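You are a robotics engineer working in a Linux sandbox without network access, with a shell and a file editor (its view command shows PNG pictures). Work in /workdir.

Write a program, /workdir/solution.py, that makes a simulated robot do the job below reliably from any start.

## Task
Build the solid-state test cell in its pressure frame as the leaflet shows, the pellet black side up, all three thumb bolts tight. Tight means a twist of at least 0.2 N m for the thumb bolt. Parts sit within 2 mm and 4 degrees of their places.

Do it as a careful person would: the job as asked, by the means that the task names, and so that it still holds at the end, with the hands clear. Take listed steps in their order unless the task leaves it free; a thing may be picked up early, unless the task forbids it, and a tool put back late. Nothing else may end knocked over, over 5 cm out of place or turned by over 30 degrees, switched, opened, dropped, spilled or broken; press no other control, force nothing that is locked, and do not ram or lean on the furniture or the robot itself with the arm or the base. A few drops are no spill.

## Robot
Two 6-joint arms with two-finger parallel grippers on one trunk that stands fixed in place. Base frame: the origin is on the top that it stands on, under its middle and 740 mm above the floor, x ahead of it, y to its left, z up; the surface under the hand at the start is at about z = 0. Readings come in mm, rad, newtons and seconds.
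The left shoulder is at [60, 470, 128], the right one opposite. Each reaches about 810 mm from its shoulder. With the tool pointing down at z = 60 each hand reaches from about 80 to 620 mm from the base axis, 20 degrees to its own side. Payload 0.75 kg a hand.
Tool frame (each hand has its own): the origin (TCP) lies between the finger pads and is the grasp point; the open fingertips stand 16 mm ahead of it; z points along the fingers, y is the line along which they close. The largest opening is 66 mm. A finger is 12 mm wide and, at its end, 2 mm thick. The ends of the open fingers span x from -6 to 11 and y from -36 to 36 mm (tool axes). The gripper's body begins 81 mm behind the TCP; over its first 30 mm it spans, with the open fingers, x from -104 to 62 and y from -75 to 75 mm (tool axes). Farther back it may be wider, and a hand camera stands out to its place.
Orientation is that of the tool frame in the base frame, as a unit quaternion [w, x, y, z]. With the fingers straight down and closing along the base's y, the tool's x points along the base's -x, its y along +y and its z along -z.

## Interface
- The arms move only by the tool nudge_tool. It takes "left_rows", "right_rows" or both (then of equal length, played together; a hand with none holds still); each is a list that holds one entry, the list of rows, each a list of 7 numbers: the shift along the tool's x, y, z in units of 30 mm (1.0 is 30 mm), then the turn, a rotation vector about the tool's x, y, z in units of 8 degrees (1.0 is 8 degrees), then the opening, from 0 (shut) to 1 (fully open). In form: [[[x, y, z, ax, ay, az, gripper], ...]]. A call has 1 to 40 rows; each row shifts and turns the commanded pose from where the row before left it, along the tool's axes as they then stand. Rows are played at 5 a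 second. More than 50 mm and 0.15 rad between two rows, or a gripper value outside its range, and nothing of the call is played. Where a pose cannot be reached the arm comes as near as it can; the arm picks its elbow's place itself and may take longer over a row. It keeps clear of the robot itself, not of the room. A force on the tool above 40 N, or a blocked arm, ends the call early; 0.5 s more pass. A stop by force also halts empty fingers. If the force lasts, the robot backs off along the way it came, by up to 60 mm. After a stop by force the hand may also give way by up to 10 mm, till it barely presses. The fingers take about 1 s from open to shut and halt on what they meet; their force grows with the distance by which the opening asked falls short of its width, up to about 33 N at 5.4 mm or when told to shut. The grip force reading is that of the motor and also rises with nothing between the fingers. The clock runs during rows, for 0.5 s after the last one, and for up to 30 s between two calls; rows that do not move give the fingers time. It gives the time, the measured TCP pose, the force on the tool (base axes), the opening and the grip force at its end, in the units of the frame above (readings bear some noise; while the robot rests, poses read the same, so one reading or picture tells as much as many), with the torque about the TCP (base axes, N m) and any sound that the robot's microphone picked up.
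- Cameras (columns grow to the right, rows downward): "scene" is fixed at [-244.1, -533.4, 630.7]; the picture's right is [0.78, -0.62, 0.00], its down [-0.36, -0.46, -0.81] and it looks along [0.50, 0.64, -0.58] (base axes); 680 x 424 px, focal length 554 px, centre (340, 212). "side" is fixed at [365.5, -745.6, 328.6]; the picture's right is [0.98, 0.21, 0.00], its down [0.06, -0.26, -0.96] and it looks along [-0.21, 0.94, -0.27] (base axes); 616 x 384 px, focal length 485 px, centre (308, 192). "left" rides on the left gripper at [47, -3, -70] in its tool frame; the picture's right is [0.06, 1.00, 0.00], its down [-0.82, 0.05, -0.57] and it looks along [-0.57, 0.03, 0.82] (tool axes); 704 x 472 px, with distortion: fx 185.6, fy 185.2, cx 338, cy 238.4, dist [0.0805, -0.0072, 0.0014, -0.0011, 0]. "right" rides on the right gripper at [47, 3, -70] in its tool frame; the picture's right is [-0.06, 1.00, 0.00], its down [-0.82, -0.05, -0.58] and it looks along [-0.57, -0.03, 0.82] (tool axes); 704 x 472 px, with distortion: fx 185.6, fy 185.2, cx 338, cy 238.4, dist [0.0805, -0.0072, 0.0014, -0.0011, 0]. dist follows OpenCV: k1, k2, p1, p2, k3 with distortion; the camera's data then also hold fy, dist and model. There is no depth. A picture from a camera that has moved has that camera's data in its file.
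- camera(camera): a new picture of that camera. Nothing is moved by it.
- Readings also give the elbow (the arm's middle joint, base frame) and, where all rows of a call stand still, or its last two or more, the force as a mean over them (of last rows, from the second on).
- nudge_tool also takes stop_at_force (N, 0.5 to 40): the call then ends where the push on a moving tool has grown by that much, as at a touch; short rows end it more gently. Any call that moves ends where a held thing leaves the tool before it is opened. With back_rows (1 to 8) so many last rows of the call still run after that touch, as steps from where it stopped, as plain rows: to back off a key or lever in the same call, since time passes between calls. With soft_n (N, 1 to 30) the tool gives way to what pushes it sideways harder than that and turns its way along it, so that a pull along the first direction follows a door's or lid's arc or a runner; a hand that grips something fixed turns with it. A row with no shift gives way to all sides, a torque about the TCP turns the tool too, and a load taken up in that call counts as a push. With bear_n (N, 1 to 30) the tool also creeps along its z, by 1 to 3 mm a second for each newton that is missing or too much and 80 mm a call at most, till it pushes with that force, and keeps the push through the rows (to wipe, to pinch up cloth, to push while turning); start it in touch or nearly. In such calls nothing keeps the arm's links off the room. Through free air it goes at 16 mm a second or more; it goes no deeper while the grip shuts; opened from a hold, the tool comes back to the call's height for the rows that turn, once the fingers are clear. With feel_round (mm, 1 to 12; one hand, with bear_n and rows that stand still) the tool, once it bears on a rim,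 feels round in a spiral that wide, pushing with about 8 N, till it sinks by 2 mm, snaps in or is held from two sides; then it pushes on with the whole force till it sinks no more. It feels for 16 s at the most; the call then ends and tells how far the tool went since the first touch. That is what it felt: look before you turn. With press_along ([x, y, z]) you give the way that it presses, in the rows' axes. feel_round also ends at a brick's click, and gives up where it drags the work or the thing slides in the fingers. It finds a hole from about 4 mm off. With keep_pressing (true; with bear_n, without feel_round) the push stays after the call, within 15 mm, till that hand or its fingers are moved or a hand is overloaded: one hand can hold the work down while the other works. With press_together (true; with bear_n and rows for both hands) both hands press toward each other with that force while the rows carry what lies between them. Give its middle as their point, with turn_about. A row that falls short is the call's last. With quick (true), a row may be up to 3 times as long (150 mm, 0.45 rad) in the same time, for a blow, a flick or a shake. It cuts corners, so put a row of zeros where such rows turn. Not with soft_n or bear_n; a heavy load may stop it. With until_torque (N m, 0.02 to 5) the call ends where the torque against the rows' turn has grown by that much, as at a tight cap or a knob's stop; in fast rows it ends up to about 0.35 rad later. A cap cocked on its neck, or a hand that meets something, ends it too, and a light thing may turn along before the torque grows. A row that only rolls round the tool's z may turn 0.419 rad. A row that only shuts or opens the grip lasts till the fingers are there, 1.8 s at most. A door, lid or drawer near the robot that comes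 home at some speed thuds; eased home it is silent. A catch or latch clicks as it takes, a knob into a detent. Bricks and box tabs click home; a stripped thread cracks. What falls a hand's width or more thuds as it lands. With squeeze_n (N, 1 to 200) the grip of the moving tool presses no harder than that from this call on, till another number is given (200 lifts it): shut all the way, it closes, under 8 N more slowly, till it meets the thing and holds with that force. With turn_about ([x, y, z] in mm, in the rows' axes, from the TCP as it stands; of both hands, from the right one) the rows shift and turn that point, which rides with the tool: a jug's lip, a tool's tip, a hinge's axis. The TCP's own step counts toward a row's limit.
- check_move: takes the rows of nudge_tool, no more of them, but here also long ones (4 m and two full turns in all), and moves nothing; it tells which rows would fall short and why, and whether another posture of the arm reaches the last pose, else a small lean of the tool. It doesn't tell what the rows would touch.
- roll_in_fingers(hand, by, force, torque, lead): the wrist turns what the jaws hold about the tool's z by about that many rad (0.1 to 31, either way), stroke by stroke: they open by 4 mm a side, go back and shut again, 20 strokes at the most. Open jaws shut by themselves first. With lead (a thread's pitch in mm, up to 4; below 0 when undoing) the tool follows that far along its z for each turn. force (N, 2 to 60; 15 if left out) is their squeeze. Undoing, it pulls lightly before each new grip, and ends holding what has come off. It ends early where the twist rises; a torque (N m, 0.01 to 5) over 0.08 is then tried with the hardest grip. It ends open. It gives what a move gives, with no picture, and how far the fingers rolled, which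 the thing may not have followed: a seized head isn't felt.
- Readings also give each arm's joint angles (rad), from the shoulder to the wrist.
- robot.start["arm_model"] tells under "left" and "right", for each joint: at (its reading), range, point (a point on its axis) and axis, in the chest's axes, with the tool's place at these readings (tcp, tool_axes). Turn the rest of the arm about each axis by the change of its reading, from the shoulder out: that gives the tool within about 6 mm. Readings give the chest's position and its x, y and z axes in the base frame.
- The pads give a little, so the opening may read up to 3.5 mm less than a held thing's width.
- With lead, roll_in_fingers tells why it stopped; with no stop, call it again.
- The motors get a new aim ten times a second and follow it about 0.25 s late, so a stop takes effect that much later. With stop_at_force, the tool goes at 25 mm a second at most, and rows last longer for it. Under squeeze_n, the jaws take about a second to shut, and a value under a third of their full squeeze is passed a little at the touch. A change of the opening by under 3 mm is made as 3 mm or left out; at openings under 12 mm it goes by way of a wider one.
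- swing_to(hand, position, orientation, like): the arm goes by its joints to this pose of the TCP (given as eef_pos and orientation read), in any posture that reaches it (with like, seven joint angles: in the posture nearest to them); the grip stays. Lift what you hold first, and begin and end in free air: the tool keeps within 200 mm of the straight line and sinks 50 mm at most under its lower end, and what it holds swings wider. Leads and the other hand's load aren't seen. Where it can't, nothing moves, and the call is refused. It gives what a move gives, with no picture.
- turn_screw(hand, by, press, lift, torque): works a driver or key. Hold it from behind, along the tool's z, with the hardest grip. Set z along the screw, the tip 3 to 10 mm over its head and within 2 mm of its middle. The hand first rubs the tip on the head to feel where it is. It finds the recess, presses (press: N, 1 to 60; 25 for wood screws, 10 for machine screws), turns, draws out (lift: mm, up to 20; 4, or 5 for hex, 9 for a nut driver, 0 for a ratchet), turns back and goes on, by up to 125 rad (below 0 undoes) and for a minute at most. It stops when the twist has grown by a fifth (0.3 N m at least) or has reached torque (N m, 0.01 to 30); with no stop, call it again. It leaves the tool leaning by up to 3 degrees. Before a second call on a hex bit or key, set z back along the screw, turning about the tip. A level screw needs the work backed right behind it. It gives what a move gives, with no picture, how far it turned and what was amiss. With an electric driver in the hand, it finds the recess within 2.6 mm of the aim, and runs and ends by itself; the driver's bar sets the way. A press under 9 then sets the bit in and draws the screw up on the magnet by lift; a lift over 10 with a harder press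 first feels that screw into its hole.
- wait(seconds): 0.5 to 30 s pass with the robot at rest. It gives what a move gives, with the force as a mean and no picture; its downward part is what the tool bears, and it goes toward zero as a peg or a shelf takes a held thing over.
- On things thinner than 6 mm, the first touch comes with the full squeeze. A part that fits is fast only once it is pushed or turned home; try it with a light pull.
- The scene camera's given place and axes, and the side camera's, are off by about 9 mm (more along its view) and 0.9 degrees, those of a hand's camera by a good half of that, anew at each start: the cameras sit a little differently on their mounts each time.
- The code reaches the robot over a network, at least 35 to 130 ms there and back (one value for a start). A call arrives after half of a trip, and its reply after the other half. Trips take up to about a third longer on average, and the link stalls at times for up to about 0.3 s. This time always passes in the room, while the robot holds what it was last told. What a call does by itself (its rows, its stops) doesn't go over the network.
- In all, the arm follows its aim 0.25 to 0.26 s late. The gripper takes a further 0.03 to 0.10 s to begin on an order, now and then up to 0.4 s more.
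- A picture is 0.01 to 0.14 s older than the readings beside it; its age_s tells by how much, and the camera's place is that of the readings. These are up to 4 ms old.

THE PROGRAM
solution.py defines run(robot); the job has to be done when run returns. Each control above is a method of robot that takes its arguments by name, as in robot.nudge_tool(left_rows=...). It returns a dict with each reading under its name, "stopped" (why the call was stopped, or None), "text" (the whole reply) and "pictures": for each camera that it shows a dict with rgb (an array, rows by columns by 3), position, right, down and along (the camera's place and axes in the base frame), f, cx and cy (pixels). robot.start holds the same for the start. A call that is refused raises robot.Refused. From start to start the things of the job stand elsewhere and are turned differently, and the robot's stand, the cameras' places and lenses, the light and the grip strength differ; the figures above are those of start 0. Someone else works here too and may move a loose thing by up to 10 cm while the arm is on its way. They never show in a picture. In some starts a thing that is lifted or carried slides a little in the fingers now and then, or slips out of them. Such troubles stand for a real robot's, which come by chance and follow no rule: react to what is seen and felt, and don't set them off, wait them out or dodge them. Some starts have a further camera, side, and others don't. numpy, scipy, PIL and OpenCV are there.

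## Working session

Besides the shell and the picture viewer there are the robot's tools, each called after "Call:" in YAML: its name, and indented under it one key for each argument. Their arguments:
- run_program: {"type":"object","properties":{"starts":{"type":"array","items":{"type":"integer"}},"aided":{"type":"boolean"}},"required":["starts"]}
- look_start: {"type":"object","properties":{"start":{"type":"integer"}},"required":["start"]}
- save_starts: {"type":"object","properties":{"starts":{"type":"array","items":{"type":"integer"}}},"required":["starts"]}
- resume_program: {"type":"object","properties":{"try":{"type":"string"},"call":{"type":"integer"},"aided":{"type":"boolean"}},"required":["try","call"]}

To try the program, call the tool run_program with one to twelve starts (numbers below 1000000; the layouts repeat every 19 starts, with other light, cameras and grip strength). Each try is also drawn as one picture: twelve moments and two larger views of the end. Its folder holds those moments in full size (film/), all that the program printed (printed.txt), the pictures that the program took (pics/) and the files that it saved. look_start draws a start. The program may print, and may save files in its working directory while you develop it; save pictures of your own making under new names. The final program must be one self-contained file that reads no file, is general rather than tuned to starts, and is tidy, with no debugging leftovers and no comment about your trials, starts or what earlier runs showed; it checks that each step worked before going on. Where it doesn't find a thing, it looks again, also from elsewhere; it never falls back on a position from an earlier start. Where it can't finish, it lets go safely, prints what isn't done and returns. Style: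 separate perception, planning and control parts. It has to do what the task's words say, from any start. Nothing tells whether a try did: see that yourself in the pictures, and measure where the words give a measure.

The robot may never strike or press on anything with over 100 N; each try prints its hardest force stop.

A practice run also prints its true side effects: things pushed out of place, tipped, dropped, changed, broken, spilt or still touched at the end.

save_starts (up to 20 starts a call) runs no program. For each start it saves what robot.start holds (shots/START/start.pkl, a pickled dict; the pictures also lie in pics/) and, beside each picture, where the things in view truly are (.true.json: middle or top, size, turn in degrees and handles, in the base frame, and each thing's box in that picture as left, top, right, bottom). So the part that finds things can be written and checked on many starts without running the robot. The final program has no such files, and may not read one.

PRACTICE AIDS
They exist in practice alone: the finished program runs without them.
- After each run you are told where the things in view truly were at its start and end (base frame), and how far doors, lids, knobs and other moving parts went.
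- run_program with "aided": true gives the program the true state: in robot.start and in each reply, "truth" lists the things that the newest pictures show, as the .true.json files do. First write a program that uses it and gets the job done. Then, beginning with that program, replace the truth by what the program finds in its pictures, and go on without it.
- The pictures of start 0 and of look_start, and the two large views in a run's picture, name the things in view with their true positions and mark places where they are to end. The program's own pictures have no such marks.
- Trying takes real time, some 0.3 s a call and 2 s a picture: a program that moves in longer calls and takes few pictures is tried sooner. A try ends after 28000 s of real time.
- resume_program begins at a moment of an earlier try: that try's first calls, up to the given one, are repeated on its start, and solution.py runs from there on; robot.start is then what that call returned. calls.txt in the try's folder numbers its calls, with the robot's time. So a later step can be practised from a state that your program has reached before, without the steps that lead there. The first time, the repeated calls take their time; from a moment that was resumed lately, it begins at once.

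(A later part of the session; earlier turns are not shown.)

```bash
cd /workdir; cat src/90_job.py
```

```text
# =====================================================================
# Control: handling the parts
# =====================================================================

SEEKING = [(0, 0), (0, 0), (1, 0), (-1, 0), (0, 1), (0, -1), (0, 0), (1.2, 1.2), (-1.2, -1.2), (1.2, -1.2), (-1.2, 1.2)]


class Fitter:
    """Takes parts and puts them down, watching each move with the hand's camera."""

    def __init__(self, scout):
        self.scout, self.arms, self.world = scout, scout.arms, scout.world

    def sight(self, arm, thing, place, reach, height_doubt):
        """Measures a part that is expected at a place. The height found holds the arm's own error there."""
        picture = arm.look()
        fit = see_loose(picture, thing, place, self.world, reach, height_doubt)
        if fit.points < 10 and reach < 5:
            return Fit(place)
        if fit.support < 0.4 or (reach > 5 and fit.support < 0.7 and LOOKS[thing.kind.shape].likeness([picture], fit.pose) < 0.15):
            raise Missing(thing)
        thing.pose = Pose(at_height(fit.pose.p, thing.pose.p[2]), fit.pose.R)
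        return fit

    def take(self, transfer):
        arm, thing, kind = transfer.arm, transfer.thing, transfer.thing.kind
        place, doubt = thing.pose, 0.3 if kind.thin else 0.7 + 1.5 * transfer.lean ** 2

        def grip(height=0.0):
            return gripping(kind, place.p + UP * height, transfer.take_yaw, transfer.lean)

        thing.grips_tried.append((arm, transfer.take_yaw, transfer.lean))
        self.scout.visit(arm, [])
        arm.travel(grip(lift_off(kind)))
        place = self.sight(arm, thing, place, 15.0 if thing.holder is None else 8.0, doubt).pose
        arm.set_fingers(spread(kind))
        arm.follow([straight(arm.tool, grip(lift_off(kind))), straight(grip(lift_off(kind)), grip(5.0 if kind.thin else 2.0))], 50.0)
        if kind.thin:
            floor = floor_under(place.p, self.world.solids([thing]))
            error = arm.feel_floor(grip(floor - place.p[2] - kind.tips))
            place = Pose(at_height(place.p, max(thing.pose.p[2], floor + 0.4 - kind.tips) + error))
            arm.glide(grip(0.5))
        arm.settle(grip(0.5), 1.0, tries=4)
        place = self.sight(arm, thing, place, 3.0, doubt).pose
        arm.settle(grip(), 0.7, tries=10 if kind.thin else 7, height_tolerance=0.5 if kind.thin else 1.3)
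        arm.shut_fingers(kind.squeeze, kind.shut)
        fit = self.sight(arm, thing, place, 3.0, min(doubt, 0.7))
        arm.hold = Hold(thing, arm.tool.inverse() @ fit.pose, fit.support, arm.tool)
        if not arm.gripped:
            arm.hold = None
            raise Missing(thing)
        arm.rise(lift_off(kind))

    def watch_hold(self, arm):
        """A picture, in which the held part is measured anew."""
        picture = arm.look()
        fit = see_held(picture, arm.hold, self.world)
        arm.slipped |= arm.hold.kind.shut > 0 and fit.points > 30 and fit.support < 0.25
        if not arm.gripped:
            raise Trouble("the %s has left the fingers" % arm.hold.kind.name)
        if fit.support > 0.45:
            arm.hold.pose = picture.tool.inverse() @ fit.pose
        return picture

    def watch_from_above(self, arm, over):
        """Measures the part that is held over a place. A bolt is moved aside for that: its tip doesn't show over a hole."""
        hold, pictures = arm.hold, []
        if hold.kind is not Kinds.bolt:
            return self.watch_hold(arm)
        arm.rise(over.p[2] - (arm.tool @ hold.pose).p[2])
        tool = carrying(arm.tool, hold, over)
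        for side in (13.0, -13.0):
            arm.glide(tool.shifted(side * tool.R[:, 1]))
            pictures.append(self.watch_hold(arm))
        hold.pose = see_bolt_tip(pictures, hold.pose)
        arm.glide(carrying(arm.tool, hold, over))
        return pictures[-1]

    def watch_frame(self, picture, hold=None):
        """The base as this picture has it."""
        base = see_base(picture, self.world, hold)
        if base is not None:
            self.world.move_base(base)
        return base or self.world.base

    def watch_mates(self, picture, base, kind, hold=None):
        """Measures the fitted parts that centre a kind of part anew. False if they don't show."""
        mates = self.world.fitted(*kind.mates)
        if not mates:
            return True
        expected = Pose(mates[0].fitted.p * [0.6, 0.6, 1.0], mates[0].fitted.R)
        fit = see_fitted(picture, mates, base @ expected, self.world, hold, 0.7)
        if fit.support < 0.5 or fit.points < 25:
            return False
        for mate in mates:
            mate.fitted = settled(base.inverse() @ fit.pose, mate.kind.seat)
        return True

    def centred(self, kind, spot):
        """A spot in the frame, moved along with the parts that centre this kind of part."""
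        mates = self.world.fitted(*kind.mates)
        return mates[0].fitted.apply(spot) if mates else spot

    def aim_point(self, picture, hold, spot):
        """Where in this picture the held part has to enter the frame."""
        base = self.watch_frame(picture, hold)
        self.watch_mates(picture, base, hold.kind, hold)
        return base @ Pose(at_height(self.centred(hold.kind, spot), hold.kind.entry))

    def insert(self, transfer, spot):
        arm, thing, kind = transfer.arm, transfer.thing, transfer.thing.kind
        over = self.world.base @ Pose(at_height(spot, kind.entry + HOVER))
        arm.travel(gripping(kind, over.p, transfer.put_yaw, transfer.lean))
        thing.bound_for = spot
        entry = self.seek(arm, over, kind.entry - kind.release, lambda picture: self.aim_point(picture, arm.hold, spot))
        self.let_go(arm)
        if not self.check_seat(thing, [arm.look()], self.world.base.local(entry.p)):
            raise Missing(thing)

    def seek(self, arm, over, depth, find_entry):
        """Lowers the held part into its place, trying a little to each side where it stands on a rim."""
        hold, kind = arm.hold, arm.hold.kind
        picture = self.watch_from_above(arm, over)
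        entry = find_entry(picture)
        for count, offset in enumerate(SEEKING):
            if kind is Kinds.bolt and count % 3 == 1:
                entry = find_entry(self.watch_from_above(arm, over))
            aside = rot_z(yaw_and_lean(arm.tool)[0]) @ np.r_[offset, 0.0] * kind.play
            self.feed(arm, carrying(arm.tool, hold, entry.shifted(aside)), depth)
            picture = self.watch_hold(arm)
            entry, part = find_entry(picture), picture.tool @ hold.pose
            is_in = depth + part.p[2] - entry.p[2] < min(3.0, 0.55 * depth)
            if kind is Kinds.upper_ring:        # the fingertips may meet the rim before it has sunk
                is_in = apart(part.p, entry.p) < (1.2 if is_in else 0.6)
            if is_in and (kind is not Kinds.pellet or self.drop_in(arm)):
                return entry
        raise Trouble("the %s won't go in" % kind.name)

    def feed(self, arm, tool, depth):
        """From just above a pose down by depth, or until the held part meets something."""
        point = arm.hold.pose.p
        arm.rise(-arm.miss(tool, point)[2] + 2.0)
        arm.glide(tool.shifted(UP * 3.0), 30.0)
        arm.settle(tool.shifted(UP * 2.5), 0.5 * arm.hold.kind.play, point)
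        if depth > 14.0:
            mouth = 8.0 if depth < 40.0 else 18.0
            if arm.lower(tool.shifted(-UP * mouth), point) > 2.0:
                return
            if depth > 40.0:
                arm.glide(tool.shifted(-UP * (depth - 10.0)), 30.0)
            if arm.lower(tool.shifted(-UP * (depth - 4.0)), point, 2.5) > 2.0:
                return
        arm.lower(tool.shifted(-UP * (depth + 2.5 * (arm.hold.kind is not Kinds.pellet))), point)

    def drop_in(self, arm):
        """Lets the pellet fall down the bore, and feels for it. The fingertips have no more room there."""
        arm.relax()
        arm.set_fingers(arm.opening + 3.4)
        arm.shut_fingers(arm.hold.kind.squeeze)
        return not arm.gripped

    def let_go(self, arm):
        thing, kind = arm.hold.thing, arm.hold.kind
        thing.pose, thing.holder, thing.grips_tried = settled(arm.tool @ arm.hold.pose), None, []
        if arm.gripped:
            arm.relax()
            arm.set_fingers(kind.width + 10.0)
        arm.hold = None
        arm.rise(lift_off(kind))
        arm.set_fingers(OPEN)

    def check_seat(self, thing, pictures, place):
        """True if the part sits at its place in the frame; looks from elsewhere too, if these pictures leave a doubt."""
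        thing.fitted = Pose(at_height(place, thing.kind.seat))
        self.world.move_base(self.world.base)
        if not any(self.seated(picture, thing) for picture in pictures):
            seen = [self.seated(picture, thing) for picture in self.scout.look_round(thing.pose.p, 170.0, 3)]
            if sum(seen) <= len(seen) / 2:
                thing.fitted = None
        return thing.fitted is not None

    def seated(self, picture, thing):
        base = self.watch_frame(picture)
        mates_show = self.watch_mates(picture, base, thing.kind)
        if thing.kind is Kinds.pellet:
            return mates_show
        fit = see_fitted(picture, [thing], base @ thing.fitted, self.world, None, 2.0)
        found = base.inverse() @ fit.pose
        if fit.support < 0.45 or apart(found.p, self.centred(thing.kind, thing.bound_for)) > 2.2 or found.tilt > 4 * DEG:
            return False
        thing.fitted = settled(found, thing.kind.seat)
        return True

    def set_down(self, arm, place, yaw, lean, depth=0.0):
        """Puts the held part down outside the frame, where it sinks by depth into a holder."""
        hold, entry = arm.hold, place.shifted(UP * depth)
        arm.travel(gripping(hold.kind, entry.p + UP * HOVER, yaw, lean))
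        if depth:
            self.seek(arm, entry.shifted(UP * HOVER), depth, lambda picture: entry)
        else:
            self.watch_hold(arm)
            arm.feel_floor(carrying(arm.tool, hold, entry), hold.pose.p)
        self.let_go(arm)
        hold.thing.pose = settled(hold.thing.pose, place.p[2])

    def put_back(self, arm):
        hold, thing, holder, tried = arm.hold, arm.hold.thing, arm.hold.thing.holder, arm.hold.thing.grips_tried
        over_frame = BASE.distance(self.world.base.local((arm.tool @ hold.pose).p)[None, :2])[0] < 0
        arm.rise(max(thing.kind.entry + HOVER - (arm.tool @ hold.pose).p[2], 5.0) if over_frame else 15.0)
        place = settled(hold.taken_at @ hold.pose, thing.pose.p[2]) if thing.kind is Kinds.bolt else thing.pose
        self.set_down(arm, place, *yaw_and_lean(hold.taken_at), RACK.height - place.p[2] if holder is RACK else 0.0)
        thing.holder, thing.bound_for, thing.grips_tried = holder, None, tried


class Turner:
    """Runs a bolt down stroke by stroke, then tightens it."""

    SNUG, TIGHT, PLENTY = 0.12, 0.31, 0.38      # N m; the reading holds some friction beside the bolt's 0.2

    def __init__(self, fitter, strokes):
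        self.fitter, self.world = fitter, fitter.world
        self.strokes, self.arm, self.bolt = strokes, strokes.arm, strokes.bolt

    def tighten(self):
        arm, strokes = self.arm, self.strokes
        self.fitter.scout.visit(arm, [])
        arm.travel(strokes.tool(strokes.first).shifted(UP * 25))
        self.watch()
        arm.set_fingers(38.0)
        arm.glide(strokes.tool(strokes.first).shifted(UP * 1.5))
        for count in range(int(60.0 / (strokes.first - strokes.last))):
            self.take_hold(10.0, watch=count % 4 == 0)
            snug = arm.turn(strokes.arc(strokes.first, strokes.last), self.SNUG)
            self.go_back()
            if snug and self.torque_up():
                break
        else:
            raise Trouble("a thumb bolt turns but doesn't get tight")
        arm.set_fingers(44.0)
        arm.rise(25.0)
        arm.set_fingers(OPEN)
        if self.watch() > BOLT_TIGHT + 2.5:
            raise Trouble("a thumb bolt is tight before it is down")

    def watch(self):
        """Measures the bolt's head anew; returns the height of its tip."""
        picture = self.arm.look()
        base = self.fitter.watch_frame(picture)
        fit = fit_pose(picture, BOLT, self.bolt.pose, [1.0, 1.0, 2.5, 0.002, 0.002, 0.001], 4.0,
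                       self.world.blockers(self.bolt.pose.p, [self.bolt]))
        if fit.support > 0.5:
            self.bolt.pose = fit.pose
            self.bolt.fitted = Pose(at_height(self.bolt.fitted.p, base.local(fit.pose.p)[2]))
        return self.bolt.fitted.p[2]

    def take_hold(self, squeeze, watch):
        arm, strokes = self.arm, self.strokes
        if watch:
            self.watch()
        arm.settle(strokes.tool(strokes.first), 0.8, HUB, 4)
        arm.shut_fingers(squeeze)
        if not -4.0 < arm.opening - Kinds.bolt.width < 1.5:
            raise Trouble("the fingers have missed a thumb bolt's head")

    def go_back(self):
        arm, strokes = self.arm, self.strokes
        arm.set_fingers(36.0)
        if strokes.lean:
            yaw = strokes.first + wrap(yaw_and_lean(arm.tool)[0] - strokes.first)
            arm.follow([strokes.arc(yaw, strokes.first)], 170.0)
        else:
            arm.step(strokes.tool(strokes.first), HUB, learn=False)

    def torque_up(self):
        """Turns on in short steps with a hard grip. True once the twist is high enough."""
        arm, strokes, yaw, twist = self.arm, self.strokes, self.strokes.first, 0.0
        self.take_hold(200.0, watch=True)
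        while twist < self.PLENTY and yaw > strokes.first - 0.5:
            yaw -= 0.03
            arm.step(strokes.tool(yaw), HUB, 4.0, learn=False)
            twist = max(twist, arm.reading("moment")[2])
        arm.relax()
        if twist < self.TIGHT:
            self.go_back()
        return twist >= self.TIGHT


# =====================================================================
# The job
# =====================================================================

class Job:
    TRIES = 9

    def __init__(self, robot):
        self.world, link = World(), Link(robot)
        self.arms = [Arm(link, side, self.world) for side in ("left", "right")]
        self.scout = Scout(self.arms, self.world)
        self.fitter = Fitter(self.scout)
        self.to_fit, self.to_tighten = list(LEAFLET_STEPS), len(BOLT_PLACES)

    def build(self):
        self.scout.survey()
        self.put_far_places_first()
        while self.to_fit:
            self.persist(self.fit, *self.to_fit[0])
            print("fitted:", self.to_fit.pop(0)[0].name)
        for bolt in self.world.fitted(BOLT):
            self.persist(self.tighten, bolt)
            self.to_tighten -= 1
            print("tight: thumb bolt")
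        make_room(self.arms)

    def put_far_places_first(self):
        """The places farthest from the rack get the first choice of sleeves and bolts."""
        rack, kinds = self.world.base.local(self.world.fixtures[RACK].p), [kind for kind, _ in self.to_fit]
        self.to_fit.sort(key=lambda step: (kinds.index(step[0]), -apart(step[1], rack)))

    def persist(self, step, *arguments):
        """Repeats a step, setting things right in between, until it tells that it is done."""
        trouble = None
        for _ in range(self.TRIES):
            try:
                if trouble is not None:
                    trouble, last = None, trouble
                    self.recover(last)
                if step(*arguments):
                    return
            except Trouble as new:
                trouble = new
                print("trouble:", trouble)
        raise trouble or Trouble("a step doesn't come to an end")

    def fit(self, kind, spot):
        """Fits a part, or first brings it to where it is easier to take. True once it is fitted."""
        world, place = self.world, self.world.base @ Pose(at_height(spot, kind.seat))
        if any(thing.kind is kind and apart(thing.fitted.p, spot) < 10 for thing in world.fitted(kind.shape)):
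            return True
        things = [thing for thing in world.things if thing.kind is kind and thing.fitted is None]
        if not things:
            raise Trouble("no %s was found" % kind.name)
        plans = [plan_transfer(self.arms, world, thing, place, fitting_leans(kind)) for thing in things]
        transfer = min(filter(None, plans), key=lambda plan: plan.cost, default=None)
        if transfer is None:
            fetch = plan_fetch(self.arms, world, things[0], place)
            if fetch is not None:
                self.fitter.take(fetch)
                self.fitter.set_down(fetch.arm, fetch.place, fetch.put_yaw, fetch.lean)
                return False
            transfer = plan_transfer(self.arms, world, things[0], place, LEANS[LEANS < 46 * DEG])
        if transfer is None:
            raise Trouble("no arm can bring the %s to its place" % kind.name)
        self.fitter.take(transfer)
        self.fitter.insert(transfer, spot)
        return True

    def tighten(self, bolt):
        strokes = plan_strokes(self.arms, self.world, bolt)
        if strokes is None:
            raise Trouble("no arm has room to turn a thumb bolt")
        Turner(self.fitter, strokes).tighten()
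        return True

    def recover(self, trouble):
        lost = self.free_hands()
        if isinstance(trouble, Missing):
            lost = trouble.what
        if lost is BASE:
            self.scout.find_base()
        elif lost is not None:
            if lost.bound_for is None or isinstance(trouble, Missing) or not self.fitter.check_seat(lost, [], lost.bound_for):
                lost.bound_for = None
                self.scout.find(lost)

    def free_hands(self):
        """Puts back what the hands hold and lifts them clear. Returns a part that has slipped out, if any."""
        lost = None
        for arm in self.arms:
            arm.relax()
            if arm.gripped:
                self.fitter.put_back(arm)
            elif arm.hold is not None:
                lost = arm.hold.thing
                lost.pose, arm.hold = settled(arm.tool @ arm.hold.pose, lost.pose.p[2]), None
            if arm.tool.p[2] < 190.0:
                arm.set_fingers(min(arm.opening + 10.0, OPEN))
                arm.rise(35.0)
        return lost

    def give_up(self, trouble):
        try:
            self.free_hands()
            make_room(self.arms)
        except Trouble as further:
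            print("trouble:", further)
        undone = ["fit the " + kind.name for kind, _ in self.to_fit] + ["tighten a thumb bolt"] * self.to_tighten
        print("Stopped because %s. Not done: %s." % (trouble, ", ".join(undone) or "clear the hands"))


def run(robot):
    job = Job(robot)
    try:
        job.build()
    except Trouble as trouble:
        job.give_up(trouble)
```

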